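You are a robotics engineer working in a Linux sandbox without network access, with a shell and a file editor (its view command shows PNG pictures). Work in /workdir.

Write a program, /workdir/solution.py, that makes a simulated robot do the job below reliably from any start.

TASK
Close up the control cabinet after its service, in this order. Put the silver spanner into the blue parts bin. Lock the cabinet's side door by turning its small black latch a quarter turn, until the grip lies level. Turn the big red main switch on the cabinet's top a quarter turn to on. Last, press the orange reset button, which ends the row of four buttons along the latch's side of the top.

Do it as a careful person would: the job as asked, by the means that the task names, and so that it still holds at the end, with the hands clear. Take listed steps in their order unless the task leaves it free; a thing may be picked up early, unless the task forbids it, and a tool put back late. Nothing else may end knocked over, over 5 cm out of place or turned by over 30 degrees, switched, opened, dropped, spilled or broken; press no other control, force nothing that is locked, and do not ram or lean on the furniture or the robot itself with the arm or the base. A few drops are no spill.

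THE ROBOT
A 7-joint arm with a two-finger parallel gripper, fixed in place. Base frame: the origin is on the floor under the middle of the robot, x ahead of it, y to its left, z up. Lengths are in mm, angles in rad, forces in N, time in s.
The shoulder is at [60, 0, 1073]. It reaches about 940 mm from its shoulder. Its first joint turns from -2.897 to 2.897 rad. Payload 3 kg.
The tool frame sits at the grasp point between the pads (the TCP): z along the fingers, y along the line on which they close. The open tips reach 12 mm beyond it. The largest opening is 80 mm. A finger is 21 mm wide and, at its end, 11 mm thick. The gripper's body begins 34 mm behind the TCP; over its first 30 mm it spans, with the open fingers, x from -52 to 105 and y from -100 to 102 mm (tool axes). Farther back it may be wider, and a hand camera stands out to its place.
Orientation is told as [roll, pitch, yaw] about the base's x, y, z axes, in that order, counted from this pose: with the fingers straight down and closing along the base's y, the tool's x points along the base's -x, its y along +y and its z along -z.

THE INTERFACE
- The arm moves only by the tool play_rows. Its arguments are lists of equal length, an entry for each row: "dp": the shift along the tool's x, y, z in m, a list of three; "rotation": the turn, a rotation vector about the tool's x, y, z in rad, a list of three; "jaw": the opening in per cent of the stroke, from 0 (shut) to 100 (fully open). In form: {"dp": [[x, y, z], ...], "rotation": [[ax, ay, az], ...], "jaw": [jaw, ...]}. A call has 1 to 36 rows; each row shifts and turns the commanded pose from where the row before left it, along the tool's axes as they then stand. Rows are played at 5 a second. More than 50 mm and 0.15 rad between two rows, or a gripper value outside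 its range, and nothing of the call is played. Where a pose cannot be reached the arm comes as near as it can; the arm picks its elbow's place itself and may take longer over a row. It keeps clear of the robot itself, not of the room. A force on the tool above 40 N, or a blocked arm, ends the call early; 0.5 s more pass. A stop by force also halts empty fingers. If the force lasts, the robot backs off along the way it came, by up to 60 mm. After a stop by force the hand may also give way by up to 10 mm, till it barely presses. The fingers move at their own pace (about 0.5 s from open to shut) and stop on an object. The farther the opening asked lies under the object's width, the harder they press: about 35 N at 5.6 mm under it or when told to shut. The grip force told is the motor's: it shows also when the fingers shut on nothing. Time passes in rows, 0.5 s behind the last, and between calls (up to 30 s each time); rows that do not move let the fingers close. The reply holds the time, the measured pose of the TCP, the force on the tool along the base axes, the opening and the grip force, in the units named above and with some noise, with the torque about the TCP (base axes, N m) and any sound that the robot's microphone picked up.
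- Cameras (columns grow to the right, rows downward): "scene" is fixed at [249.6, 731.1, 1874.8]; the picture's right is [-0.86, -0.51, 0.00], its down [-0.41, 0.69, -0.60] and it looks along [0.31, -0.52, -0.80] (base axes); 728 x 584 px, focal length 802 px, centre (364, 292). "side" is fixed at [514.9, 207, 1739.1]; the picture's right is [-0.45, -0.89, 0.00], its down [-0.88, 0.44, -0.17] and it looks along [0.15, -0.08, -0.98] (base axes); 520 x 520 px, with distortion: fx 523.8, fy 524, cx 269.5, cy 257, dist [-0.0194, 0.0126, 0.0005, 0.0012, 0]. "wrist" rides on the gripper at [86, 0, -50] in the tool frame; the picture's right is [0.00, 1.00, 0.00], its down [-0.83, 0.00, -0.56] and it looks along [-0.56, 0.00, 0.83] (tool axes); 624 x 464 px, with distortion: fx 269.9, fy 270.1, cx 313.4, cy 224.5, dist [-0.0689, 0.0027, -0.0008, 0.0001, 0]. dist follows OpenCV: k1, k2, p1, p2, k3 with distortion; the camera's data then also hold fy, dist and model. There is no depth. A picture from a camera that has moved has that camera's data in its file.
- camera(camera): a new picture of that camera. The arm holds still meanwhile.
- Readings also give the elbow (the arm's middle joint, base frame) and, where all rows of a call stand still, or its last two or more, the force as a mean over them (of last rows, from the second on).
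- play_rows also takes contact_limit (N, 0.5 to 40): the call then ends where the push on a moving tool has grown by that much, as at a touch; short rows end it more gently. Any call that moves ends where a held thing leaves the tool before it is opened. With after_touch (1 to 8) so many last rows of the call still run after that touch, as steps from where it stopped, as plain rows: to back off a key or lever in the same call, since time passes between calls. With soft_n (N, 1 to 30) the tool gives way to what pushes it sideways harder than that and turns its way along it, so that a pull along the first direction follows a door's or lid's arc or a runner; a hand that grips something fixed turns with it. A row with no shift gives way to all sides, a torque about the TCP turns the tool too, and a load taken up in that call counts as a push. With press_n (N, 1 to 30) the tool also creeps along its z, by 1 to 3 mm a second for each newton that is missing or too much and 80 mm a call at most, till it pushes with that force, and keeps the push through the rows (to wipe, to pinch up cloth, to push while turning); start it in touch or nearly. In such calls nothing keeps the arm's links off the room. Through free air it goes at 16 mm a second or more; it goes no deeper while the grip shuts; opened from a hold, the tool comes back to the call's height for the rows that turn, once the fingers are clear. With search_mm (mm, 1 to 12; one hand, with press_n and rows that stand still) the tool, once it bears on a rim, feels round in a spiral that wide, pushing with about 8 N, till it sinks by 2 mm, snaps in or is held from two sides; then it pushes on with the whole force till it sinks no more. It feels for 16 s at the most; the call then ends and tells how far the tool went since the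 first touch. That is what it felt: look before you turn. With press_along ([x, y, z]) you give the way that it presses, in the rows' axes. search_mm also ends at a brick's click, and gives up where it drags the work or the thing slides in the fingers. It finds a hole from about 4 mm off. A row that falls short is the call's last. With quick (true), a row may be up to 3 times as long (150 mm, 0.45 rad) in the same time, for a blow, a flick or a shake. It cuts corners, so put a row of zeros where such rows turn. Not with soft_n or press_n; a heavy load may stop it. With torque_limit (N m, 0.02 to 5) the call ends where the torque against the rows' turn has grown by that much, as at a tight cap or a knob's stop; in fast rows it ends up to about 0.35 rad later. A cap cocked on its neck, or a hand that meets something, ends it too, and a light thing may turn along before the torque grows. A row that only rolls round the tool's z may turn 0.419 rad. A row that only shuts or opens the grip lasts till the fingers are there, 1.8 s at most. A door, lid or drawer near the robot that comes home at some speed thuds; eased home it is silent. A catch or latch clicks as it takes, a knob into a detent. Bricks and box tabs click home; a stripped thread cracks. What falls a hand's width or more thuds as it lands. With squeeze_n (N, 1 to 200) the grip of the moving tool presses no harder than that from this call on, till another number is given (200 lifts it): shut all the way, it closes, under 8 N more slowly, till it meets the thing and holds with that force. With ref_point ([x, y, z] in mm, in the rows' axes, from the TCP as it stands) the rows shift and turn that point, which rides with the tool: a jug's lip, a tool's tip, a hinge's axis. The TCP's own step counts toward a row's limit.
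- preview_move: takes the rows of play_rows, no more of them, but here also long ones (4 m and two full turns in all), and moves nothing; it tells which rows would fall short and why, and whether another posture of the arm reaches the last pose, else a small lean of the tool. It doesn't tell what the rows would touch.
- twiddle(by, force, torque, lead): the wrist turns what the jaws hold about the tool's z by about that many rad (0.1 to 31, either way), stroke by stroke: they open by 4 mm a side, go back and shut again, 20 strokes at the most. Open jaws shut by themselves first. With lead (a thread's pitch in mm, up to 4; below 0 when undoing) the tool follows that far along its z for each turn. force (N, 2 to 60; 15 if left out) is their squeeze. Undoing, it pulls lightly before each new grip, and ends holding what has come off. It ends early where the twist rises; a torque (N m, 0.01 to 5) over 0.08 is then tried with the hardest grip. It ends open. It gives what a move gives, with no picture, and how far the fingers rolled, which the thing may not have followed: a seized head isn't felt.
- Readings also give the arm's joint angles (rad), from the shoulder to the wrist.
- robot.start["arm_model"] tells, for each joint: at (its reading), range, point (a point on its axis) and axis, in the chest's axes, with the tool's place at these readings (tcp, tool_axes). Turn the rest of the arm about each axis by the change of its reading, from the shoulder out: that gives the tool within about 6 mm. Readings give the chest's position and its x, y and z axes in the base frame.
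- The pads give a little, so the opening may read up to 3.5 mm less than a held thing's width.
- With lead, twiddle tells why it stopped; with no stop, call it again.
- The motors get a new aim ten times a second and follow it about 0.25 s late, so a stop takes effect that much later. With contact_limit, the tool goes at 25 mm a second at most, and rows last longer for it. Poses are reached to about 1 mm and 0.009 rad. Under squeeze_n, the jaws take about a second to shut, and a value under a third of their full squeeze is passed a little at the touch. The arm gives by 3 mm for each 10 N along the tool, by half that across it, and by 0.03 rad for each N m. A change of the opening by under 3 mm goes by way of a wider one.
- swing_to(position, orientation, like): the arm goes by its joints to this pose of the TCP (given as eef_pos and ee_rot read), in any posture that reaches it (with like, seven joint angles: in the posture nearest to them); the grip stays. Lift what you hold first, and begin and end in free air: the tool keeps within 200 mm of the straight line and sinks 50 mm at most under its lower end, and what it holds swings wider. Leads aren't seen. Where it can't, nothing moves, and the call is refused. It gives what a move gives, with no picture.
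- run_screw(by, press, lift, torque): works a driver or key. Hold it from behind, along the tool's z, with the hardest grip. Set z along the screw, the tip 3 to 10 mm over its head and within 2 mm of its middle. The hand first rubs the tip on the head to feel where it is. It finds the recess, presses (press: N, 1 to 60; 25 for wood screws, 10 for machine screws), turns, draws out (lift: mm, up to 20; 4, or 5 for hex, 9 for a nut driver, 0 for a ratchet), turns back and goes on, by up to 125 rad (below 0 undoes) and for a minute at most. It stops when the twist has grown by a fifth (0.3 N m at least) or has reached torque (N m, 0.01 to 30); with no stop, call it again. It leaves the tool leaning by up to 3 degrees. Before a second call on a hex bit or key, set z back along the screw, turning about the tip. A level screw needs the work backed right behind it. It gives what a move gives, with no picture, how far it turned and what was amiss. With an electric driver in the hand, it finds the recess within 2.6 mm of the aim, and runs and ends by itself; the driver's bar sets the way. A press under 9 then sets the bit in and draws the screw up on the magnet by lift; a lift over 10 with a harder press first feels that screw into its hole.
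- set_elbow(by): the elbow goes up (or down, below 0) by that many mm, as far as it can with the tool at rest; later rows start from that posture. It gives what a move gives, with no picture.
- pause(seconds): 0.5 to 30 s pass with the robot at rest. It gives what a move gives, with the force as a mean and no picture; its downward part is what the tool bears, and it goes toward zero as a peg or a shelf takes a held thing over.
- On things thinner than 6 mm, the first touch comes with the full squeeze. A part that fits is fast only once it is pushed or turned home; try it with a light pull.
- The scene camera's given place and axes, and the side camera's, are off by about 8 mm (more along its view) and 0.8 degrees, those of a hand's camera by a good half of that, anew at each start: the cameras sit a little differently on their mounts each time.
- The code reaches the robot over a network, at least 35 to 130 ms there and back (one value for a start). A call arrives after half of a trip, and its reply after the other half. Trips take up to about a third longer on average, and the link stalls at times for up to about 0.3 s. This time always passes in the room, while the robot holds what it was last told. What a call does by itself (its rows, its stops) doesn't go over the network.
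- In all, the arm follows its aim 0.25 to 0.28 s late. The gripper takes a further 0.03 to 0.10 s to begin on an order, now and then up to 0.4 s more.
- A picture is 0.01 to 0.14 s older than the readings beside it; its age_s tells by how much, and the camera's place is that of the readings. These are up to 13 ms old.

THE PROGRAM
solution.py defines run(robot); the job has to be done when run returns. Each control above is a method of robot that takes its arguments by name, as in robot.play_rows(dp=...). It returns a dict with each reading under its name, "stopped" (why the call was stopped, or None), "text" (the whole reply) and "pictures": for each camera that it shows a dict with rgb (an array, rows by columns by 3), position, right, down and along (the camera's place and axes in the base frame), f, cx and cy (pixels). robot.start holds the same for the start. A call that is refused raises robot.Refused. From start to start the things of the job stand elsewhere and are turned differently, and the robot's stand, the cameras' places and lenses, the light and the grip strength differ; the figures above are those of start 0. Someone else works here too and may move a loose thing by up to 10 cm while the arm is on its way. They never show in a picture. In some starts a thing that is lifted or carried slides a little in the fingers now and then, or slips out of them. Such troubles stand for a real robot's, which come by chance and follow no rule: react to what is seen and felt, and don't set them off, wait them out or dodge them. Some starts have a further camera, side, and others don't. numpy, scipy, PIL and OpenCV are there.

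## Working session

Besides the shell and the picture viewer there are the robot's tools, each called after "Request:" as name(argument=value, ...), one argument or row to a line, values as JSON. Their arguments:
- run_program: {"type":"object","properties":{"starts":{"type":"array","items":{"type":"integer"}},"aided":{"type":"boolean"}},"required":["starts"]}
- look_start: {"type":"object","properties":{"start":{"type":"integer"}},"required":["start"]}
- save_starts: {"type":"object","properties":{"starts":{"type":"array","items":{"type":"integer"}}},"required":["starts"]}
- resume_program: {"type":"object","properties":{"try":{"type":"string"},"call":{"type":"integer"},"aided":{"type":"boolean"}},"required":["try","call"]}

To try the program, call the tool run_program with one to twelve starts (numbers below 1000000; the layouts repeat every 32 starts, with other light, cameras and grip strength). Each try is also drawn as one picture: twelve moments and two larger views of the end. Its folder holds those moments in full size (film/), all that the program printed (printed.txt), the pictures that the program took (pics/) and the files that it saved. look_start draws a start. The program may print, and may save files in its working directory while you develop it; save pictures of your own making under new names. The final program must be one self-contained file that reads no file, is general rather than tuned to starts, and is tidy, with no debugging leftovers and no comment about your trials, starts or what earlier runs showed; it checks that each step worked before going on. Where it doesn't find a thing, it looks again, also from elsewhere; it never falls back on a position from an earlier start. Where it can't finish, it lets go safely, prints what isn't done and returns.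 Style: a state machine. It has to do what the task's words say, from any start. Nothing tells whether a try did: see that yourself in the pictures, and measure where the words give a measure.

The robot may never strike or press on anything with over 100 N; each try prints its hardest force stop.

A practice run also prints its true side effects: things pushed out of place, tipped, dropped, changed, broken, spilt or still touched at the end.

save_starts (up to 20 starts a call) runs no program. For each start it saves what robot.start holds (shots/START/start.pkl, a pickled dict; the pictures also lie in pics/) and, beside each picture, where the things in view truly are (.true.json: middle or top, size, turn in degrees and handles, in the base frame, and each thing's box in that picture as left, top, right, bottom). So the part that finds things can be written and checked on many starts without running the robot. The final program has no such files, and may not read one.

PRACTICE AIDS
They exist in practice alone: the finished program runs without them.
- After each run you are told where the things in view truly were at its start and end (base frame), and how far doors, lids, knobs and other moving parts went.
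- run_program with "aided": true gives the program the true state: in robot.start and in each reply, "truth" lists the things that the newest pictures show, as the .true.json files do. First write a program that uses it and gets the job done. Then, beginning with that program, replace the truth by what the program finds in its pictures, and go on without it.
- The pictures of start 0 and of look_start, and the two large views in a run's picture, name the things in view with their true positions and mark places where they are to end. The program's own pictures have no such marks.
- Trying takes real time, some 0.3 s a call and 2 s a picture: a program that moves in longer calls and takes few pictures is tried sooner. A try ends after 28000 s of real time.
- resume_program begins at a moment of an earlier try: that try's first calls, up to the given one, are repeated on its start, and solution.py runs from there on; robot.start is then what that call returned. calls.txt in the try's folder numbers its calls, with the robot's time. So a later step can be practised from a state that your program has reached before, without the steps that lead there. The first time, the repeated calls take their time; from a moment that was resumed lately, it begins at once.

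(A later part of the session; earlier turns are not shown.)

```bash
cd /workdir; ls; ls src dev runs; wc -l src/*.py dev/harness.py; cat dev/mk.sh; cat src/a_head.py
```

```text
__pycache__
dev
pics
runs
shots
solution.py
src
start0
dev:
ba0.py
ba1.py
ba2.py
e1.py
e2.py
e3.py
e4.py
e5.py
e6.py
env.py
g1.py
g2.py
g3.py
harness.py
k1.py
k2.py
k3.py
k4.py
kin0.py
lib0.py
m_scene.jpg
m_side.jpg
m_wrist.jpg
mk.sh
mont.py
surv.pkl
t.py
t_coarse.py
t_plan.py
truth.py
v.jpg
v2.jpg
vis0.py
x9.pkl

runs:
003_start9
004_start9
005_start9
006_start16
007_start9
008_start9
009_start28
010_start0
010_start15
011_start12
011_start14
011_start17
011_start28
011_start4
011_start5
011_start6
011_start8

src:
a_head.py
b_arm.py
c_see.py
d_things.py
e_plan.py
f_job.py
  102 src/a_head.py
  176 src/b_arm.py
  181 src/c_see.py
  186 src/d_things.py
  224 src/e_plan.py
  348 src/f_job.py
   44 dev/harness.py
 1261 total
cd /workdir; if [ "$1" = final ]; then cat src/*.py > solution.py; else cat src/*.py dev/harness.py > solution.py; fi; python -m py_compile solution.py
"""Close up the control cabinet: stow the spanner, lock the door, switch on, press reset.

Lengths are in mm and poses are 4 x 4 matrices. Once the cabinet is found, all work is
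done in the cabinet frame: origin on the top under the main switch, x across the top away
from the latch's door, y along the rows of buttons toward the free end of the top, z up.
"""
import contextlib
import functools
import itertools
import warnings
from collections import Counter, namedtuple
from enum import Enum, auto

import cv2
import numpy as np
from scipy.optimize import least_squares
from scipy.spatial.transform import Rotation

# ---------------------------------------------------------------- shapes of the things

LAMPS = [(colour, side * 95, y) for side in (-1, 1)
         for colour, y in (("red", 8), ("yellow", 58), ("green", 108))]
LAMP_HEIGHT, LAMP_RADIUS = 9.5, 14
LABELS = [(side * 59.1, y, 19.05, 13.5) for side in (-1, 1) for y in (-35.9, 8.2, 58.3, 108.4)]
LABELS.append((0, -53.9, 36.1, 7))
TOP_X, TOP_Y = (-128, 141), (-76, 580)
BIN_RIM, BIN_FOOT, BIN_HEIGHT = (75, 117.5), (70, 112), 125
SPANNER_RING, SPANNER_HEAD, SPANNER_THICKNESS = (-76, 10.5), (72, 14), 6
SPANNER_SHANK = [(-67, 6), (0, 6.4), (35, 7.3), (60, 9.3)]


class Unfinished(Exception):
    """The job cannot be carried on; the message says why."""


# ---------------------------------------------------------------- geometry

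def shift(x=0.0, y=0.0, z=0.0):
    pose = np.eye(4)
    pose[:3, 3] = x, y, z
    return pose


def spin(vector):
    pose = np.eye(4)
    pose[:3, :3] = Rotation.from_rotvec(vector).as_matrix()
    return pose


def turn(axis, degrees):
    return spin(np.eye(3)["xyz".index(axis)] * np.radians(degrees))


def flat(x, y, yaw):
    """A place on the top, turned by yaw degrees."""
    return shift(x, y) @ turn("z", yaw)


FINGERS_DOWN = np.diag([-1.0, 1.0, -1.0, 1.0])


def hand_pose(x, y, z, yaw, lean=0):
    """Fingers down and leaning toward yaw, with the hand camera behind them."""
    return shift(x, y, z) @ turn("z", yaw) @ turn("y", -lean) @ FINGERS_DOWN


def heading(poses):
    """The yaw (rad) that is left of a hand's pose when it is tipped back to fingers down."""
    return np.arctan2(-poses[..., 1, 0] - poses[..., 0, 1], poses[..., 1, 1] - poses[..., 0, 0])


def apply(pose, points):
    return np.asarray(points, float) @ pose[:3, :3].T + pose[:3, 3]


def difference(a, b):
    """Shift (outer axes) and rotation vector (axes of a) that lead from pose a to pose b."""
    return b[:3, 3] - a[:3, 3], Rotation.from_matrix(a[:3, :3].T @ b[:3, :3]).as_rotvec()


def between(a, b, step, angle):
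    """Evenly spaced poses after a, up to and including b."""
    move, rotation = difference(a, b)
    count = int(max(1, np.ceil(np.linalg.norm(move) / step), np.ceil(np.linalg.norm(rotation) / angle)))
    return [shift(*move * k / count) @ a @ spin(rotation * k / count) for k in range(1, count + 1)]


def corners(half_x, half_y, z=0.0):
    return np.array([(half_x, half_y, z), (-half_x, half_y, z), (-half_x, -half_y, z), (half_x, -half_y, z)])


def grid(*axes):
    return np.stack(np.meshgrid(*axes, indexing="ij"), -1)


# A grip's face: origin on the pivot, z into the cabinet, x along the grip before it is turned.
Grip = namedtuple("Grip", "face half_width ends")
LATCH = Grip(shift(-178, -26, -130) @ turn("y", 90) @ turn("z", 180), 5, (-26, 19))
SWITCH = Grip(hand_pose(0, 0, 48, 135), 6, (-22, 22))
RESET_BUTTON = (-95, -36, 16)
```

```bash
cd /workdir; cat src/b_arm.py; cat dev/harness.py
```

```text
# ---------------------------------------------------------------- the arm

WRIST_BEHIND_TCP, WRIST_OFFSET, STRETCH = 207, 88, 708


class Kinematics:
    """The arm's model, for many sets of joint angles at once (base frame)."""

    def __init__(self, start):
        model, chest = start["arm_model"], np.array(start["chest position"])
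        self.rest, self.limits = np.array(model["at"]), np.array(model["range"])
        self.points, self.axes = np.array(model["point"]) + chest, np.array(model["axis"])
        self.axes /= np.linalg.norm(self.axes, axis=1)[:, None]
        self.tool = shift(*np.array(model["tcp"]) + chest)
        self.tool[:3, :3] = np.transpose(model["tool_axes"])
        self.shoulder = self.points[1]

    def forward(self, joints):
        """The tool's poses, and a point on each joint's axis with its direction."""
        pose, points, axes = np.tile(np.eye(4), (len(joints), 1, 1)), [], []
        for i, (point, axis) in enumerate(zip(self.points, self.axes)):
            points.append(pose[:, :3, :3] @ point + pose[:, :3, 3])
            axes.append(pose[:, :3, :3] @ axis)
            angle, cross = (joints[:, i] - self.rest[i])[:, None, None], np.cross(np.eye(3), axis)
            pose[:, :3, :3] = pose[:, :3, :3] @ (
                np.eye(3) + np.sin(angle) * cross + (1 - np.cos(angle)) * (cross @ cross))
            pose[:, :3, 3] = points[-1] - pose[:, :3, :3] @ point
        return pose @ self.tool, np.stack(points, 1), np.stack(axes, 1)

    def inverse(self, goals, seeds, rounds=40):
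        """Joint angles for the goals, and whether they reach them with room at the joints' ends."""
        joints = np.array(seeds, float)
        low, high = self.limits[:, 0] + 0.2, self.limits[:, 1] - 0.2
        low[3] = 0.75
        for _ in range(rounds):
            pose, points, axes = self.forward(joints)
            twist = Rotation.from_matrix(goals[..., :3, :3] @ pose[:, :3, :3].transpose(0, 2, 1))
            error = np.hstack([(goals[..., :3, 3] - pose[:, :3, 3]) / 300, twist.as_rotvec()])
            jacobian = np.concatenate([np.cross(axes, pose[:, None, :3, 3] - points) / 300, axes], 2)
            damping = np.eye(6) * (1e-4 + 0.05 * (error ** 2).sum(1))[:, None, None]
            change = jacobian @ np.linalg.solve(jacobian.transpose(0, 2, 1) @ jacobian + damping, error[..., None])
            joints = joints + change[..., 0]
            inside = ((joints > low) & (joints < high)).all(1)
            joints = np.clip(joints, low, high)
        return joints, inside & (np.linalg.norm(error, axis=1) < 0.003)

    def wrist(self, goals):
        return goals[:, :3, 3] - WRIST_BEHIND_TCP * goals[:, :3, 2] - self.shoulder

    def within_reach(self, goals):
        wrist = self.wrist(goals)
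        along = (wrist * goals[:, :3, 2]).sum(1)
        across = np.linalg.norm(np.cross(wrist, goals[:, :3, 2]), axis=1)
        return np.hypot(along, across - WRIST_OFFSET) < STRETCH

    def roll(self, goals):
        """About where the last joint stands for goals with the fingers more or less down."""
        wrist, middle = self.wrist(goals), self.limits[6].mean()
        return (np.arctan2(wrist[:, 1], wrist[:, 0]) - heading(goals) - middle + np.pi) % (2 * np.pi) - np.pi + middle

    def overhand(self, goals):
        """Elbow-up postures for such goals."""
        wrist = self.wrist(goals)
        seeds = np.tile([0, 0.5, 0, 1.7, 0, 0.8, 0], (len(goals), 1))
        seeds[:, 0], seeds[:, 6] = np.arctan2(wrist[:, 1], wrist[:, 0]), self.roll(goals)
        return self.inverse(goals, seeds, 25)

    def beside(self, goals):
        """Elbow-up postures for goals with the fingers level and pointing to the arm's right."""
        wrist = self.wrist(goals)
        seeds = np.tile([0, 0.4, 0.1, 2.4, -1.7, 1.55, -0.25], (len(goals), 1))
        seeds[:, 0] = np.arctan2(wrist[:, 1], wrist[:, 0])
        return self.inverse(goals, seeds)

    def balls(self, joints):
        """Centres and radii of balls that cover the forearm and the wrist."""
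        pose, points, axes = self.forward(joints)
        wrist, along, side = points[:, 4], axes[:, 4], axes[:, 5]
        balls = [(wrist + side * s - along * a, r) for s, a, r in (
            (0, 0, 52), (40, 0, 52), (75, 0, 52), (80, 60, 42), (75, 120, 40), (45, 180, 45), (0, 260, 60))]
        balls += [(pose[:, :3, 3] - pose[:, :3, 2] * back, 45) for back in (160, 207, 245)]
        return np.stack([centre for centre, _ in balls], 1), np.array([r for _, r in balls])


class Arm:
    """Moves the tool through poses given in the working frame."""

    def __init__(self, robot):
        self.robot, self.reading = robot, robot.start
        self.model = Kinematics(robot.start)
        self.frame = np.eye(4)
        self.jaw = 100
        self.heard = ""

    @property
    def pose(self):
        pose = shift(*self.reading["eef_pos"])
        pose[:3, :3] = Rotation.from_euler("xyz", self.reading["ee_rot"]).as_matrix()
        return np.linalg.inv(self.frame) @ pose @ FINGERS_DOWN

    @property
    def joints(self):
        return np.array(self.reading["joint angles"])

    @property
    def opening(self):
        return self.reading["opening"]

    def note(self, reading):
        self.reading = reading
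        self.heard += " ".join(line for line in reading["text"].split("\n") if line.startswith("heard"))
        return not reading["stopped"] and "out of reach" not in reading["text"]

    def rows(self, poses):
        steps = [np.linalg.inv(a) @ b for a, b in zip([self.pose] + poses, poses)]
        return ([(step[:3, 3] / 1000).tolist() for step in steps],
                [Rotation.from_matrix(step[:3, :3]).as_rotvec().tolist() for step in steps])

    def follow(self, poses, **options):
        """Plays the poses as rows and comes to rest. False if the arm was stopped or fell short."""
        dp, rotation = self.rows(poses + poses[-1:])
        for i in range(0, len(dp), 36):
            part = slice(i, i + 36)
            if not self.note(self.robot.play_rows(dp=dp[part], rotation=rotation[part],
                                                  jaw=[self.jaw] * len(dp[part]), **options)):
                return False
        return True

    def move(self, goal, step=35, angle=0.12, **options):
        return self.follow(between(self.pose, goal, step, angle), **options)

    def settle(self, goal, **options):
        """Moves to the goal and takes out what error is left."""
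        if not self.move(goal, **options):
            return False
        return np.linalg.norm(difference(self.pose, goal)[0]) < 0.7 or self.move(goal, **options)

    def grip(self, opening, **options):
        self.jaw = opening / 0.8
        still = [[0, 0, 0]] * 2
        self.note(self.robot.play_rows(dp=still, rotation=still, jaw=[self.jaw] * 2, **options))

    def can_follow(self, poses):
        dp, rotation = self.rows(poses)
        return "would fall short" not in self.robot.preview_move(dp=dp, rotation=rotation, jaw=[self.jaw] * len(dp))

    def carry(self, goal):
        """The way to the goal with the fingers down, turning round the side that the last joint allows."""
        start = self.pose
        yaw_a, yaw_b = heading(start), heading(goal)
        roll_a, roll_b = self.model.roll(self.frame @ np.array([start, goal]))
        yaw_b += 2 * np.pi * np.round((roll_a - roll_b - yaw_b + yaw_a) / (2 * np.pi))
        move, rotation = difference(start, goal @ spin([0, 0, yaw_b - yaw_a]))
        count = int(1 + max(np.linalg.norm(move) / 20, (np.linalg.norm(rotation) + abs(yaw_b - yaw_a)) / 0.11))
        return [shift(*move * t) @ start @ spin(rotation * t) @ spin([0, 0, (yaw_a - yaw_b) * t])
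                for t in np.arange(1, count + 1) / count]

    def posture(self, goal):
        """An elbow-up posture for the goal, or None."""
        joints, reached = self.model.overhand(self.frame @ goal[None])
        return joints[0] if reached[0] else None

    def swing(self, goal, joints):
        """Goes by the joints to the goal, in the given posture."""
        pose = self.frame @ goal @ FINGERS_DOWN
        with warnings.catch_warnings():
            warnings.simplefilter("ignore")
            angles = Rotation.from_matrix(pose[:3, :3]).as_euler("xyz")
        try:
            reply = self.robot.swing_to(position=pose[:3, 3].tolist(), orientation=angles.tolist(),
                                        like=joints.tolist())
        except self.robot.Refused:
            return False
        return self.note(reply) and self.move(goal)




# ======== development harness
import pickle as _pk, sys as _sys
_LOG=[]; _OUT=open('trace.txt','w'); _print=print; _brief=[]
def print(*a): _print(*a,file=_OUT,flush=True); _brief.append(' '.join(map(str,a)))
def _t(*a): _print('     ',*a,file=_OUT,flush=True)
np.set_printoptions(suppress=True,linewidth=200,precision=2)
class _Robot:
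    def __init__(s,r): s.r=r; s.start=r.start; s.Refused=r.Refused; s.job=None
    def __getattr__(s,name):
        def call(**kw):
            try: r=getattr(s.r,name)(**kw)
            except s.r.Refused as e: _t('REFUSED',name,e); _brief.append('REFUSED'); raise
            J=s.job
            if name=='camera':
                T={t['name']:t for t in r.get('truth',[])}; F=J.arm.frame; out=[]
                for n in('spanner','parts bin'):
                    if n in T: out.append((n,np.append(apply(np.linalg.inv(F),T[n]['centre']),[T[n]['yaw']-np.degrees(np.arctan2(F[1,0],F[0,0])),T[n]['tilt']]).round()))
                _LOG.append(dict(state=_brief[-1] if _brief else '',caller=_sys._getframe(2).f_code.co_name,pic=r['pictures'][kw['camera']],truth=T,frame=F,mount=J.mount,bin=J.bin,spanner=J.spanner,pose=J.arm.pose,held=J.held))
                _t('pic',len(_LOG)-1,*out)
            elif name=='preview_move': _t('preview',r.get('would fall short'))
            else:
                old=J.arm.reading; J.arm.reading=r; p=J.arm.pose; J.arm.reading=old
                skip=('mean f','time_s','eef_pos','ee_rot','ft_','opening','grip_force','joint','elbow','chest')
                _t(name[:5],len(kw.get('dp',[])),{k:v for k,v in kw.items() if k in('contact_limit','press_n','torque_limit','squeeze_n')} or '',p[:3,3].round(1),'F',r['ft_force'],'T',round(float(np.linalg.norm(r['ft_torque'])),2),'open',r['opening'],'q',np.round(r['joint angles'],1),'t',r['time_s'],[l[:130] for l in r['text'].split('\n') if not l.startswith(skip)] or '')
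                if 'thud' in r['text']: _brief.append('THUD')
                if 'out of reach' in r['text']: _brief.append('SHORT')
            return r
        return call
def _spy(name,fmt=lambda r:r):
    f=globals()[name]
    def g(*a,**k):
        r=f(*a,**k)
        if _sys._getframe(1).f_code.co_name!='<genexpr>': _t(name,fmt(r))
        return r
    globals()[name]=g
for _n in('find_bin','fit_bin','find_spanner','spanner_in_bin','read_grip'): _spy(_n)
_spy('plan_for',lambda p:p and (p.action.name,p.pose[:3,3],p.pose[:3,2],p.shift))
def run(robot):
    r=_Robot(robot); r.job=Job(r)
    try: r.job.run()
    finally:
        _pk.dump(_LOG,open('log.pkl','wb')); _print(' '.join(_brief))
```

```bash
cd /workdir; cat src/f_job.py
```

```text
# ---------------------------------------------------------------- the job

class State(Enum):
    FIND_CABINET = auto()
    CALIBRATE = auto()
    SURVEY = auto()
    CHOOSE = auto()
    DRAG = auto()
    SLIDE_BIN = auto()
    GRASP = auto()
    STOW = auto()
    CHECK_BIN = auto()
    RETURN_BIN = auto()
    LATCH = auto()
    SWITCH = auto()
    RESET = auto()
    DONE = auto()


MOST_TRIES = {State.SURVEY: 14, State.CHOOSE: 14, State.DRAG: 6, State.GRASP: 8, State.STOW: 10, State.CHECK_BIN: 10}
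STEPS = ["put the spanner into the bin", "lock the door", "turn the main switch on", "press the reset button"]

# Hand poses (x, y, z, yaw, lean) from which the camera sees the panel, and the free end of the top.
PANEL_VIEWS = [(0, 20, 250, 100, 0), (-30, 40, 215, 45, -20), (-70, 100, 230, -10, 5)]
SURVEY_VIEWS = [(-10, 110, 220, 60, 20), (-110, 290, 310, 25, 15), (-10, 230, 350, 85, 10)]


class Job:
    def __init__(self, robot):
        self.robot, self.arm = robot, Arm(robot)
        self.tries, self.steps_done = Counter(), 0
        self.mount = np.zeros(6)
        self.views = []
        self.bin = self.spanner = self.plan = None
        self.held = None
        self.bin_slid = np.zeros(3)
        self.failed_looks = 0

    def run(self):
        state = State.FIND_CABINET
        try:
            while state is not State.DONE:
                self.tries[state] += 1
                if self.tries[state] > MOST_TRIES.get(state, 4):
                    raise Unfinished(f"{state.name} keeps failing")
                print(state.name)
                state = getattr(self, state.name.lower())()
            print("The cabinet is closed up.")
        except (Unfinished, self.robot.Refused) as reason:
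            print(f"Stopped: {reason}. Not done: {'; '.join(STEPS[self.steps_done:])}.")
            self.let_go()

    def let_go(self):
        """Lays a held spanner back where it was picked up, and lifts the hand clear."""
        with contextlib.suppress(self.robot.Refused):
            if self.holding():
                self.arm.follow(self.arm.carry(raised(self.plan.pose, self.arm.pose[2, 3])))
                self.arm.move(shift(z=2) @ self.plan.pose, contact_limit=4)
            self.arm.grip(GRASP_OPENING)
            if self.tries[State.CALIBRATE] and self.arm.pose[2, 3] > 0:
                self.rise()

    # ---- moving and looking

    def holding(self):
        return self.held is not None and self.arm.opening > 6

    def rise(self, height=SAFE_HEIGHT):
        pose = self.arm.pose
        return pose[2, 3] > height - 5 or self.arm.move(raised(pose, height), step=25)

    def travel(self, goal):
        """Goes to a pose high over the top: by the joints when empty, along a level way when holding."""
        if self.holding():
            way = np.array(self.arm.carry(goal))
            way[:, 2, 3] = np.maximum(way[:, 2, 3], self.carry_height(way))
            return self.rise(way[0, 2, 3]) and self.arm.follow(between(self.arm.pose, way[0], 20, 0.1) + list(way[1:]))
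        joints = self.arm.posture(goal)
        return joints is not None and self.rise() and self.arm.swing(goal, joints)

    def carry_height(self, poses):
        """The TCP's height at which the held spanner and the hand pass over the bin in all these poses."""
        points = np.concatenate([apply(self.held, SPANNER_POINTS), HAND_POINTS])
        return BIN_HEIGHT + 30 - (poses[:, 2, :3] @ points.T).min()

    def toward_robot(self, point):
        way = (apply(np.linalg.inv(self.arm.frame), self.arm.model.shoulder) - point) * [1, 1, 0]
        return way / np.linalg.norm(way)

    def look(self):
        view = View(self.robot.camera(camera="wrist")["pictures"]["wrist"])
        view.place(self.arm.frame, self.mount)
        return view

    def look_from(self, pose, attempt=0):
        """A picture from that pose, or from as near to it as the arm gets; on later attempts from beside it."""
        pose = shift(30 * np.sin(2 * attempt), 30 * np.sin(4 * attempt), 15 * min(attempt, 2)) @ pose @ turn(
            "z", 15 * np.sin(2 * attempt))
        inward = self.toward_robot(pose[:3, 3])
        for pull in range(0, 400, 20):
            if self.arm.posture(shift(*inward * pull) @ pose) is not None:
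                self.travel(shift(*inward * pull) @ pose)
                break
        return self.look()

    def unmoved(self, spanner=True):
        """Whether a new picture agrees with where the things were last seen, as far as it shows them."""
        view = self.look()
        place, fit, count = fit_bin([view], self.bin, (6, 3))
        if count >= 12 and (fit < 0.35 or np.linalg.norm((place - self.bin)[:2]) > 12):
            return False
        if spanner:
            _, fit, share = find_spanner([view], self.bin, self.spanner)
            return share < 0.25 or fit > 0.4
        return True

    def come_down(self, pose, opening, spanner=True):
        """Brings the hand to just over the pose, and makes sure on the way that nothing has been moved."""
        self.arm.jaw = opening / 0.8
        return (self.travel(raised(pose)) and self.unmoved(spanner)
                and self.arm.settle(shift(z=60) @ pose, contact_limit=5) and self.unmoved(spanner)
                and self.arm.settle(shift(z=7) @ pose, contact_limit=5))

    def touch(self, pose):
        """Creeps down onto the surface that the pose lies on. False if it is not felt at about that height."""
        self.arm.move(shift(z=-4) @ pose, step=1.2, contact_limit=3)
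        return bool(self.arm.reading["stopped"]) and abs(self.arm.pose[2, 3] - pose[2, 3]) < 3.5

    # ---- states: finding things

    def find_cabinet(self):
        def pictures():
            if self.tries[State.FIND_CABINET] == 1:
                yield from (picture for _, picture in sorted(self.robot.start["pictures"].items(), reverse=True))
            x, y, z = self.robot.start["eef_pos"]
            for change in (0, 40, -40, -80, 80):
                bearing = np.degrees(np.arctan2(y, x)) + change
                self.arm.frame = np.eye(4)
                pose = turn("z", bearing) @ hand_pose(480, 0, z, 0, 10 * self.tries[State.FIND_CABINET] - 5)
                if (joints := self.arm.posture(pose)) is not None and self.arm.swing(pose, joints):
                    for name in ("wrist", "scene"):
                        yield self.robot.camera(camera=name)["pictures"][name]

        for picture in pictures():
            if found := spot_cabinet(View(picture)):
                self.arm.frame = found[0]
                return State.CALIBRATE
        return State.FIND_CABINET

    def calibrate(self):
        for pose in PANEL_VIEWS:
            self.views.append(self.look_from(hand_pose(*pose), self.tries[State.CALIBRATE] - 1))
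            if len(self.views) == 1:
                found = spot_cabinet(self.views[0])
                self.arm.frame = self.arm.frame @ found[0] if found else self.arm.frame
        result = calibrate(self.views, self.arm.frame)
        if result is None:
            return State.CALIBRATE if any(map(spot_cabinet, self.views)) else State.FIND_CABINET
        self.arm.frame, self.mount = result
        self.views = self.views[-3:]
        return State.SURVEY

    def survey(self):
        poses = SURVEY_VIEWS if self.views else PANEL_VIEWS[::2] + SURVEY_VIEWS
        views = self.views + [self.look_from(hand_pose(*pose), self.failed_looks) for pose in poses]
        self.views = []
        self.bin = find_bin(views)
        if self.bin is not None:
            self.spanner, fit, share = find_spanner(views, self.bin)
            if fit > 0.5 and share > 0.45:
                self.failed_looks = 0
                return State.CHOOSE
        self.failed_looks += 1
        if self.failed_looks > 3:
            raise Unfinished("the bin is not to be seen" if self.bin is None else "the spanner is not to be seen")
        return State.SURVEY if self.bin is None else State.CHECK_BIN

    # ---- states: the spanner

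    def choose(self):
        self.plan = plan_for(self.arm, self.bin, self.spanner)
        if self.plan is None:
            raise Unfinished("the hand cannot get at the spanner or the bin")
        return self.plan.action

    def drag(self):
        pose, way = self.plan.pose, self.plan.shift
        dragged = self.come_down(pose, 0) and self.touch(pose) and self.arm.move(
            shift(*way) @ self.arm.pose, step=5, press_n=6, press_along=(-pose[2, :3]).tolist())
        self.rise()
        if dragged:
            view = self.look_from(hand_pose(*(self.spanner + way)[:2] - [10, 40], SAFE_HEIGHT, 65))
            self.spanner, fit, share = find_spanner([view], self.bin)
            if fit > 0.55 and share > 0.6:
                return State.CHOOSE
        return State.SURVEY

    def slide(self, plan):
        """Slides the bin by its rim."""
        pose = plan.pose
        if self.come_down(shift(z=25) @ pose, RELEASE_OPENING, spanner=False) and self.arm.move(pose, contact_limit=4):
            self.arm.grip(0, squeeze_n=15)
            if self.arm.opening > 1:
                before = self.arm.pose
                self.arm.move(shift(*plan.shift) @ before, step=8, contact_limit=10)
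                slid = difference(before, self.arm.pose)[0] * [1, 1, 0]
                self.bin, self.bin_slid = self.bin + slid, self.bin_slid + slid
            self.arm.grip(RELEASE_OPENING)
        self.rise()

    def slide_bin(self):
        self.slide(self.plan)
        return State.SURVEY

    def grasp(self):
        pose = self.plan.pose
        if self.come_down(pose, GRASP_OPENING) and self.touch(pose):
            self.arm.move(shift(z=0.8) @ self.arm.pose)
            self.arm.grip(0, squeeze_n=200)
            if 9 < self.arm.opening < 20:
                self.held = np.linalg.inv(self.arm.pose) @ flat(*self.spanner)
                return State.STOW
            self.arm.grip(GRASP_OPENING)
        self.rise()
        return State.SURVEY

    def stow(self):
        pose, _ = Planner(self.arm, self.bin, 10).release(self.held, self.arm.pose)
        if pose is None:
            pose, _ = Planner(self.arm, self.bin, 5).release(self.held, self.arm.pose)
        if pose is None:
            raise Unfinished("the bin is out of reach")
        arrived = self.travel(raised(pose, pose[2, 3] + 40)) and self.holding() and self.unmoved(spanner=False)
        if arrived:
            self.arm.move(pose, contact_limit=4)
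        if not self.holding():
            self.held = None
            self.arm.grip(RELEASE_OPENING)
            return State.CHECK_BIN
        if arrived and self.arm.pose[2, 3] < pose[2, 3] + 15:
            self.held = None
            self.arm.grip(RELEASE_OPENING)
            return State.CHECK_BIN
        place = find_bin([self.look_from(hand_pose(*pose), self.tries[State.STOW] - 1) for pose in SURVEY_VIEWS[1:]])
        self.bin = self.bin if place is None else place
        return State.STOW

    def check_bin(self):
        centre = self.bin * [1, 1, 0]
        inward = self.toward_robot(centre)
        facing = np.degrees(np.arctan2(inward[1], inward[0]))
        view = self.look_from(hand_pose(*(centre + 70 * inward)[:2], 270, facing - 25, -25), self.failed_looks)
        place, fit, _ = fit_bin([view], self.bin)
        if fit > 0.5 and spanner_in_bin(view, place):
            self.bin, self.steps_done = place, 1
            return State.RETURN_BIN
        return State.SURVEY

    def return_bin(self):
        if np.linalg.norm(self.bin_slid) < 15:
            return State.LATCH
        plan = Planner(self.arm, self.bin, 8).rim_grip(-self.bin_slid)
        if plan is None:
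            raise Unfinished("the bin cannot be slid back to its place")
        self.slide(plan)
        return State.CHECK_BIN

    # ---- states: the controls

    def latch(self):
        arm = self.arm
        arm.jaw = 36 / 0.8
        self.travel(hand_pose(-100, 0, 300, 20))
        top = latch_route(0)[0]
        joints, _ = arm.model.beside(arm.frame @ top[None])
        if not arm.swing(top, joints[0]):
            return State.LATCH
        crowded = shift(*10 * self.toward_robot(LATCH.face[:3, 3]))
        lean = next((lean for lean in (0, 8, 16, 24) if arm.can_follow([crowded @ pose for pose in latch_route(lean)])), 28)
        top, beside, before, holding = latch_route(lean)[:4]
        locked = False
        if arm.move(top) and arm.move(beside) and arm.settle(before):
            angle, offset, fit = read_grip(self.look(), LATCH)
            locked = fit > 0.4 and abs(angle - 90) < 5
            if fit > 0.4 and not locked:
                aim = shift(*LATCH.face[:3, :2] @ offset * 0)
                angle = 0 if abs(angle) < 6 else angle
                if arm.move(aim @ before @ turn("z", angle)) and arm.move(aim @ holding @ turn("z", angle), contact_limit=6):
                    arm.grip(0, squeeze_n=15)
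                    if arm.opening > 6:
                        arm.move(arm.pose @ turn("z", 92 - angle), angle=0.07, torque_limit=0.8)
                    arm.grip(36)
                arm.settle(shift(*difference(arm.pose, before)[0]) @ arm.pose)
                angle, _, fit = read_grip(self.look(), LATCH)
                locked = fit > 0.4 and abs(angle - 90) < 5
            print(f"latch at {angle:.0f} degrees")
        for pose in (beside, top):
            arm.move(shift(*difference(arm.pose, pose)[0]) @ arm.pose)
        if not locked:
            return State.LATCH
        self.steps_done = 2
        return State.SWITCH

    def switch(self):
        arm = self.arm
        arm.jaw = 48 / 0.8
        over, holding = SWITCH.face @ shift(z=-50), SWITCH.face @ shift(z=8)
        if self.travel(raised(over, 280)) and arm.settle(over):
            angle, _, fit = read_grip(self.look(), SWITCH)
            angle = 0 if fit < 0.3 or abs(angle) < 15 else angle
            arm.heard = ""
            if arm.move(over @ turn("z", angle)) and arm.move(holding @ turn("z", angle), contact_limit=6):
                arm.grip(0, squeeze_n=200)
                if 9 < arm.opening < 18:
                    arm.move(arm.pose @ turn("z", 91 - angle), angle=0.07, torque_limit=1.2)
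                arm.grip(48)
            arm.settle(raised(arm.pose, over[2, 3]))
            angle, _, fit = read_grip(self.look(), SWITCH)
            print(f"switch at {angle:.0f} degrees", fit, arm.heard)
            if "click" in arm.heard or (fit > 0.3 and abs(angle - 90) < 8):
                self.steps_done = 3
                return State.RESET
        return State.SWITCH

    def reset(self):
        arm = self.arm
        touching = shift(z=tip_height(0)) @ hand_pose(*RESET_BUTTON, 20)
        arm.jaw, arm.heard = 0, ""
        if self.travel(raised(touching)) and arm.move(shift(z=35) @ touching) and arm.settle(shift(z=5) @ touching, contact_limit=4):
            arm.move(shift(z=-8) @ touching, step=0.8, contact_limit=8)
        clicked = "click" in arm.heard
        self.rise()
        if not clicked:
            return State.RESET
        self.steps_done = 4
        return State.DONE


def latch_route(lean):
    """Down beside the door, in to the latch, round a quarter turn and back; leaning the wrist away from the robot."""
    holding = shift(*LATCH.face[:3, 3] + [5, 0, 0]) @ turn("z", -lean) @ shift(*-LATCH.face[:3, 3]) @ LATCH.face
    before = holding @ shift(z=-30)
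    way_in = [raised(shift(y=70) @ before, 240), shift(y=70) @ before, before, holding]
    return way_in + [pose @ turn("z", 92) for pose in reversed(way_in)]


def run(robot):
    Job(robot).run()
```

```bash
cd /workdir; cat src/c_see.py src/d_things.py
```

```text
# ---------------------------------------------------------------- pictures

class View:
    """One picture, with its camera placed in the working frame."""

    def __init__(self, picture):
        self.rgb = np.ascontiguousarray(picture["rgb"])
        self.lens = np.array([[picture["f"], 0, picture["cx"]],
                              [0, picture.get("fy", picture["f"]), picture["cy"]], [0, 0, 1]], float)
        self.dist = np.array(picture.get("dist", np.zeros(5)), float)
        left, _, right = np.linalg.svd(np.column_stack([picture["right"], picture["down"], picture["along"]]))
        self.given = shift(*picture["position"])
        self.given[:3, :3] = left @ right
        self.pose = self.given
        self.grey = self.rgb.astype(np.float32).mean(2)
        smooth = cv2.GaussianBlur(self.rgb.astype(np.float32), (0, 0), 0.6)
        self.blue = (smooth[..., 2] - smooth[..., :2].max(2)) / (smooth[..., 2] + 15)

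    def place(self, frame, mount):
        """Puts the camera into a frame, corrected by its mount's shift (mm) and turn (mrad)."""
        self.pose = np.linalg.inv(frame) @ self.given @ shift(*mount[:3]) @ spin(mount[3:] / 1000)

    def project(self, points):
        local = (np.asarray(points, float) - self.pose[:3, 3]) @ self.pose[:3, :3]
        depth = np.maximum(local[..., 2], 1e-6)
        x, y = np.clip(local[..., 0] / depth, -3, 3), np.clip(local[..., 1] / depth, -3, 3)
        k1, k2, p1, p2, k3 = self.dist
        r2 = np.minimum(x * x + y * y, 3.5)
        gain = 1 + r2 * (k1 + r2 * (k2 + r2 * k3))
        bent = np.stack([x * gain + 2 * p1 * x * y + p2 * (r2 + 2 * x * x),
                         y * gain + p1 * (r2 + 2 * y * y) + 2 * p2 * x * y], -1)
        return bent * self.lens.diagonal()[:2] + self.lens[:2, 2]

    def shows(self, pixels):
        """Which pixels lie in the part of the hand camera's picture that the fingers leave free."""
        limit = self.rgb.shape[1] - 4, self.lens[1, 2] + 0.2 * self.lens[1, 1]
        return ((pixels > 3) & (pixels < limit)).all(-1)

    def rays(self, pixels):
        ideal = cv2.undistortPointsIter(np.reshape(pixels, (-1, 1, 2)).astype(float), self.lens, self.dist,
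                                        None, None, (3, 30, 1e-9))[:, 0]
        return np.column_stack([ideal, np.ones(len(ideal))]) @ self.pose[:3, :3].T


def sample(image, pixels):
    """The image's values at any array of pixel positions; zero outside the picture."""
    pixels = np.asarray(pixels, np.float32)
    table = pixels.reshape(len(pixels), -1, 2)
    return cv2.remap(image, table, None, cv2.INTER_LINEAR).reshape(pixels.shape[:-1])


def find_edges(view, image, points, tangents, outward, reach, least):
    """Looks across model edges for the strongest outward rise of the image, within reach pixels.

    Returns which edges were found, where they lie in the picture, and their normals there."""
    pixels = view.project(points)
    along = view.project(points + tangents) - pixels
    along /= np.linalg.norm(along, axis=1)[:, None] + 1e-9
    normals = along[:, ::-1] * [1, -1]
    normals *= np.sign(((view.project(points + outward) - pixels) * normals).sum(1))[:, None]
    steps = np.arange(-reach - 1, reach + 1.01, 0.25)
    strip = (pixels[:, None, None] + normals[:, None, None] * steps[:, None, None]
             + along[:, None, None] * np.arange(-2, 3)[:, None])
    profile = sample(image, strip).mean(2)
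    rise = profile[:, 8:] - profile[:, :-8]
    best, rows = rise[:, 1:-1].argmax(1) + 1, np.arange(len(points))
    before, peak, after = (rise[rows, best + k] for k in (-1, 0, 1))
    offset = steps[4 + best] + 0.25 * np.clip((before - after) / (2 * (before - 2 * peak + after) - 1e-6), -1, 1)
    border = reach + 4
    inside = ((pixels > border) & (pixels < np.array(image.shape[::-1]) - border)).all(1)
    found = inside & (peak > least) & (peak >= before) & (peak >= after)
    return found, pixels + normals * offset[:, None], normals


# ---------------------------------------------------------------- finding the cabinet

def colour_spots(view):
    """Centres and areas of compact green, yellow and red spots."""
    hsv = cv2.cvtColor(cv2.GaussianBlur(view.rgb, (0, 0), 0.7), cv2.COLOR_RGB2HSV_FULL).astype(np.float32)
    hue, saturation, value = hsv[..., 0] * 360 / 256, hsv[..., 1] / 255, hsv[..., 2] / 255
    hues = {"green": (hue > 135) & (hue < 195), "yellow": (hue > 28) & (hue < 64), "red": (hue > 330) | (hue < 10)}
    spots = {}
    for colour, levels in (("green", (0.25, 0.45)), ("yellow", (0.4, 0.55, 0.7)), ("red", (0.3, 0.5))):
        rows = []
        for level in levels:
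            mask = hues[colour] & (saturation > level) & (value > 0.25)
            _, _, stats, centres = cv2.connectedComponentsWithStats(mask.astype(np.uint8))
            for (_, _, width, height, area), centre in zip(stats[1:], centres[1:]):
                compact = 25 < area < 12000 and area > 0.55 * width * height and 0.3 < width / height < 3.3
                if compact and all(np.hypot(*centre - row[:2]) > 3 for row in rows):
                    rows.append((*centre, area))
        spots[colour] = np.reshape(rows, (-1, 3))
    return spots


def spot_cabinet(view):
    """Finds the pattern of coloured buttons in one picture.

    Returns the cabinet's pose in the view's frame and the matched (button, pixel) pairs, or None."""
    seen = {}
    for colour, spots in colour_spots(view).items():
        if len(spots):
            rays = view.rays(spots[:, :2])
            down = rays[:, 2] < -0.25
            # Where each ray is at unit depth under the camera, and the depth at which a button looks that big.
            depth = -rays[:, 2] * view.lens[0, 0] * LAMP_RADIUS * np.sqrt(np.pi / spots[:, 2])
            seen[colour] = ((rays[:, 0] + 1j * rays[:, 1]) / -rays[:, 2])[down], depth[down], spots[down, :2]
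    lamps = [(colour, complex(x, y)) for colour, x, y in LAMPS if colour in seen and len(seen[colour][0])]
    best, best_score = None, 0
    for (colour_a, a), (colour_b, b) in itertools.combinations(lamps, 2):
        if a.real == b.real:
            continue
        at_a, at_b = (part.ravel() for part in np.meshgrid(seen[colour_a][0], seen[colour_b][0]))
        scale = (at_b - at_a + 1e-9) / (b - a)
        origin = at_a - scale * a
        misses, nearest = [], []
        for colour, lamp in lamps:
            places, depth, _ = seen[colour]
            miss = abs((origin + scale * lamp)[:, None] - places) / abs(scale)[:, None]
            miss[abs(np.log(depth * abs(scale)[:, None])) > 0.6] = np.inf
            misses.append(miss.min(1))
            nearest.append(miss.argmin(1))
        scores = np.clip(1 - (np.array(misses) / 9) ** 2, 0, 1)
        i = scores.sum(0).argmax()
        if scores[:, i].sum() > best_score:
            best_score = scores[:, i].sum()
            best = [(lamp, seen[colour][0][k[i]], seen[colour][2][k[i]])
                    for (colour, lamp), k, score in zip(lamps, nearest, scores[:, i]) if score > 0]
    if best_score < 4.2:
        return None
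    scale, origin = np.polyfit([lamp for lamp, _, _ in best], [place for _, place, _ in best], 1)
    centre = view.pose[:3, 3] + np.array([origin.real, origin.imag, -1]) / abs(scale) - [0, 0, LAMP_HEIGHT]
    pairs = [((lamp.real, lamp.imag, LAMP_HEIGHT), pixel) for lamp, _, pixel in best]
    return shift(*centre) @ turn("z", np.angle(scale, deg=True)), pairs


def label_edges():
    points, outward = [], []
    for (x, y, half_x, half_y), side, part in itertools.product(LABELS, (-1, 1), (-0.5, 0.5)):
        points += [(x + side * half_x, y + part * half_y, -1), (x + part * half_x, y + side * half_y, -1)]
        outward += [(side, 0, 0), (0, side, 0)]
    return np.array(points, float), np.cross([0, 0, 1.0], outward), np.array(outward, float)


def calibrate(views, rough):
    """Fits the cabinet's pose and the hand camera's mount to the buttons, then to the labels' edges.

    Returns both, or None if too little of the panel fits."""
    spread = np.array([40, 40, 40, 5, 5, 5, 5, 9, 9, 9])

    def place(x):
        frame = rough @ shift(*x[:3]) @ turn("z", x[3])
        for view in views:
            view.place(frame, x[4:])
        return frame, x[4:]

    def solve(x, misfit, noise):
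        def residuals(x):
            place(x)
            return np.concatenate(misfit() + [x / spread * noise * 0.5])
        x = least_squares(residuals, x, loss="soft_l1", f_scale=noise, x_scale=spread).x
        place(x)
        return x

    def button_misfit():
        return [(view.project(buttons) - pixels).ravel() for view, buttons, pixels in sightings]

    def label_misfit():
        return [((view.project(points) - at) * normals).sum(1)[found] for view, (found, at, normals) in zip(views, edges)]

    sightings = [(view, *map(np.array, zip(*found[1]))) for view in views if (found := spot_cabinet(view))]
    if len(sightings) < 2:
        return None
    x = solve(np.zeros(len(spread)), button_misfit, 1.0)
    points, tangents, outward = label_edges()
    for reach in (4, 2, 1.5):
        edges = [find_edges(view, view.grey, points, tangents, outward, reach, 15) for view in views]
        x = solve(x, label_misfit, 0.2)
    return place(x) if sum((abs(misfit) < 0.6).sum() >= 30 for misfit in label_misfit()) >= 3 else None


# ---------------------------------------------------------------- finding the bin

def bin_edges():
    """Points on the bin's rim and upright edges, their directions, and the normals of the two faces there."""
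    rim, foot = corners(BIN_RIM[0] - 0.7, BIN_RIM[1] - 0.7, BIN_HEIGHT), corners(*BIN_FOOT)
    walls = np.array([(0, 1, -0.04), (-1, 0, -0.04), (0, -1, -0.04), (1, 0, -0.04)])
    edges = []
    for i in range(4):
        for a, b, other in ((rim[i], rim[(i + 1) % 4], (0, 0, 1)), (rim[i], foot[i], walls[i - 1])):
            length = np.linalg.norm(b - a)
            edges += [(a + (b - a) * s / length, (b - a) / length, walls[i], other) for s in np.arange(10, length - 12, 10)]
    return map(np.array, zip(*edges))


def fit_bin(views, place, reaches=(12, 6, 3)):
    """Pulls the bin's outline onto the blue edges.

    Returns its place (x, y, yaw), the share of the outline's points in view that fit, and their number."""
    points, tangents, face_a, face_b = bin_edges()

    def misfit(place):
        outline = apply(flat(*place), points)
        return np.concatenate([((view.project(outline) - at) * normals).sum(1)[found] for view, found, at, normals in edges])

    for reach in reaches:
        pose, edges, expected = flat(*place), [], 0
        for view in views:
            sight = apply(np.linalg.inv(pose), view.pose[:3, 3]) - points
            outline = ((sight * face_a).sum(1) * (sight * face_b).sum(1) < 0) & view.shows(view.project(apply(pose, points)))
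            found, at, normals = find_edges(view, -np.maximum(view.blue, 0), apply(pose, points), tangents @ pose[:3, :3].T,
                                            (face_a + face_b) @ pose[:3, :3].T, reach, 0.04)
            edges.append((view, found & outline, at, normals))
            expected += outline.sum()
        before = np.array(place, float)
        place = least_squares(lambda x: np.concatenate([misfit(x), (x - before) * 0.1]), before,
                              loss="cauchy", f_scale=reach / 3).x
    return place, (abs(misfit(place)) < 2).sum() / max(expected, 12), expected


def find_bin(views):
    """The bin's place (x, y, yaw), or None: carves out what is blue in all views and fits the outline to that."""
    xs, ys = np.arange(-300, 301, 5), np.arange(-50, 701, 5)
    space = grid(xs, ys, (55, 85, 118))
    votes = np.zeros(space.shape[:-1])
    for view in views:
        pixels = view.project(space)
        votes += view.shows(pixels) * np.where(sample(view.blue, pixels) > 0.18, 1, -2)
    solid = np.clip(votes / 2, -1, 1).mean(2).astype(np.float32)
    patch = grid(np.arange(-160, 161, 5), np.arange(-160, 161, 5), [0])[:, :, 0]
    guesses = []
    for yaw in range(0, 180, 6):
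        outside = (abs(apply(turn("z", -yaw), patch)[..., :2]) - BIN_RIM).max(-1)
        match = cv2.filter2D(solid, -1, np.select([outside < 0, outside < 25], [1, -0.7]).astype(np.float32))
        i, j = np.unravel_index(match.argmax(), match.shape)
        guesses.append((match[i, j], (xs[i], ys[j], yaw)))
    place, support, _ = max((fit_bin(views, guess) for _, guess in sorted(guesses, reverse=True)[:8]), key=lambda fit: fit[1])
    return place if support > 0.55 else None


# ---------------------------------------------------------------- finding the spanner

def spanner_outline():
    """Points about 2 mm apart on the spanner's outline, and its normals there, as complex numbers."""
    along = np.arange(SPANNER_SHANK[0][0] + 2, SPANNER_SHANK[-1][0], 2)
    half = np.interp(along, *zip(*SPANNER_SHANK))
    points, normals = [along + 1j * half, along - 1j * half], [np.full(2 * len(along), 1j)]
    for centre, radius, first, last in ((*SPANNER_RING, 40, 320), (SPANNER_RING[0], 7, 0, 360),
                                        (*SPANNER_HEAD, 50, 135), (*SPANNER_HEAD, 225, 310)):
        arc = np.exp(1j * np.arange(np.radians(first), np.radians(last), 2 / radius))
        points.append(centre + radius * arc)
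        normals.append(arc)
    return np.concatenate(points), np.concatenate(normals)


def bare_top(points):
    """Which points lie on the top and off its labels and controls."""
    x, y = points[..., 0], points[..., 1]
    bare = (x > TOP_X[0] + 3) & (x < TOP_X[1] - 4) & (y > TOP_Y[0] + 4) & (y < TOP_Y[1]) & (np.maximum(abs(x), abs(y)) > 38)
    for centre_x, centre_y, half_x, half_y in LABELS:
        bare &= (abs(x - centre_x) > half_x + 3) | (abs(y - centre_y) > half_y + 3)
        bare &= np.hypot(abs(x) - 95, y - centre_y) > LAMP_RADIUS + 4
    return bare


def edge_field(views, plane, visible):
    """How clearly the views show an edge at each point of a 1 mm grid, with twice its normal's angle as phase.

    Also returns which points were seen at all."""
    field, seen = np.zeros(plane.shape[:2], complex), np.zeros(plane.shape[:2])
    for view in views:
        pixels = view.project(plane)
        image = np.log(cv2.GaussianBlur(sample(view.grey, pixels), (0, 0), 0.8) + 20)
        slope_x, slope_y = np.gradient(image)
        slope = slope_x + 1j * slope_y
        weight = visible(view, pixels) / np.linalg.norm(plane - view.pose[:3, 3], axis=-1) ** 2
        field += weight * slope ** 2 / (abs(slope) ** 2 + 0.03 ** 2)
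        seen += weight
    return field / (seen + 1e-12), seen > 0


def best_fit(field, seen, outline, places):
    """Of the places (row, column, degrees), the one where the outline fits the edge field best.

    Returns it with the mean fit of the part that was seen, and that part's share of the outline."""
    (points, normals), phase = outline, np.exp(1j * np.radians(places[:, 2:]))
    at, wanted = places[:, :1] + 1j * places[:, 1:2] + points * phase, (normals * phase) ** 2
    real, imag, share = (sample(part.astype(np.float32), np.stack([at.imag, at.real], -1))
                         for part in (field.real, field.imag, seen))
    fit, share = (real * wanted.real + imag * wanted.imag).mean(1), share.mean(1)
    best = fit.argmax()
    return places[best], fit[best] / max(share[best], 0.1), share[best]


def spanner_guesses(field):
    """Rough places (row, column, degrees) where the edge field looks most like the spanner."""
    points, normals = spanner_outline()
    coarse = [cv2.GaussianBlur(part.astype(np.float32), (0, 0), 1.3)[::2, ::2] for part in (field.real, field.imag)]
    guesses = []
    for yaw in range(0, 360, 3):
        phase = np.exp(1j * np.radians(yaw))
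        kernel, cells = np.zeros((91, 91), complex), np.round(points * phase / 2) + 45 + 45j
        np.add.at(kernel, (cells.real.astype(int), cells.imag.astype(int)), (normals * phase) ** 2)
        match = sum(cv2.filter2D(image, -1, part.astype(np.float32), borderType=cv2.BORDER_CONSTANT)
                    for image, part in zip(coarse, (kernel.real, kernel.imag)))
        i, j = np.unravel_index(match.argmax(), match.shape)
        guesses.append((match[i, j], (2 * i, 2 * j, yaw)))
    return [guess for _, guess in sorted(guesses, reverse=True)[:6]]


def find_spanner(views, bin_place, near=None):
    """The spanner's best place (x, y, yaw) on the top, how well it fits, and how much of it is in view."""
    plane = grid(np.arange(TOP_X[0] - 20, TOP_X[1] + 20), np.arange(*TOP_Y), [4.0])[:, :, 0]
    origin, bare = plane[0, 0] * [1, 1, 0], bare_top(plane)
    rim, foot = corners(BIN_RIM[0] + 4, BIN_RIM[1] + 4, BIN_HEIGHT + 2), corners(BIN_FOOT[0] + 4, BIN_FOOT[1] + 4)
    ends = apply(flat(*bin_place), np.concatenate([rim, foot]))
    body = np.linspace(ends[:, None], ends[None], 12).reshape(-1, 3)

    def visible(view, pixels):
        ahead = body[(body - view.pose[:3, 3]) @ view.pose[:3, 2] > 15]
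        shadow = np.zeros(view.grey.shape, np.float32)
        if len(ahead):
            cv2.fillConvexPoly(shadow, cv2.convexHull(view.project(ahead).astype(np.int32)), 1)
        return bare & view.shows(pixels) & (sample(shadow, pixels) == 0)

    field, seen = edge_field(views, plane, visible)
    guesses = spanner_guesses(field) if near is None else [near - origin]
    around = grid(np.arange(-4, 4.1), np.arange(-4, 4.1), np.arange(-3, 3.1, 0.5)).reshape(-1, 3)
    place, fit, share = best_fit(field, seen, spanner_outline(), np.concatenate([around + guess for guess in guesses]))
    return place + origin, fit, share


def spanner_in_bin(view, bin_place):
    """Whether something long, slim and not blue shows inside the bin."""
    pose = flat(*bin_place)
    floor = grid(np.arange(-BIN_FOOT[0], BIN_FOOT[0]), np.arange(-BIN_FOOT[1], BIN_FOOT[1]), [8.0])[:, :, 0]
    eye = apply(np.linalg.inv(pose), view.pose[:3, 3])
    at_rim = floor + (eye - floor) * (BIN_HEIGHT - 8) / (eye[2] - 8)
    pixels = view.project(apply(pose, floor))
    inside = view.shows(pixels) & (abs(at_rim[..., :2]) < np.subtract(BIN_RIM, 4)).all(-1)
    if not inside.any():
        return False
    blue = sample(view.blue, pixels)
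    pale = (inside & (blue < 0.7 * np.median(blue[inside]))).astype(np.uint8)
    contours, _ = cv2.findContours(cv2.morphologyEx(pale, cv2.MORPH_CLOSE, np.ones((7, 7))),
                                   cv2.RETR_EXTERNAL, cv2.CHAIN_APPROX_SIMPLE)
    sizes = [sorted(cv2.minAreaRect(contour)[1]) for contour in contours]
    return any(6 < width < 45 and length > 100 for width, length in sizes)


# ---------------------------------------------------------------- reading the latch and the switch

def read_grip(view, grip):
    """How far the grip stands turned (degrees), its pivot's offset (x, y) in its face, and how well it fits."""
    steps = np.arange(-45.0, 46)
    plane = apply(grip.face, grid(steps, steps, [0])[:, :, 0])
    field, seen = edge_field([view], plane, lambda view, pixels: sample(np.ones_like(view.grey), pixels) > 0.99)
    along = np.arange(grip.ends[0] + 3, grip.ends[1] - 2, 1.5)
    across = np.arange(-3, 3.1, 1.5) * 1j
    points = np.concatenate([along + 1j * grip.half_width, along - 1j * grip.half_width,
                             across + grip.ends[0], across + grip.ends[1]])
    normals = np.concatenate([np.full(2 * len(along), 1j), np.ones(2 * len(across))])
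    places = grid(np.arange(41, 49.1), np.arange(41, 49.1), np.arange(-20, 110.1)).reshape(-1, 3)
    place, fit, _ = best_fit(field, seen, (points, normals), places)
    return place[2], place[:2] - 45, fit
```

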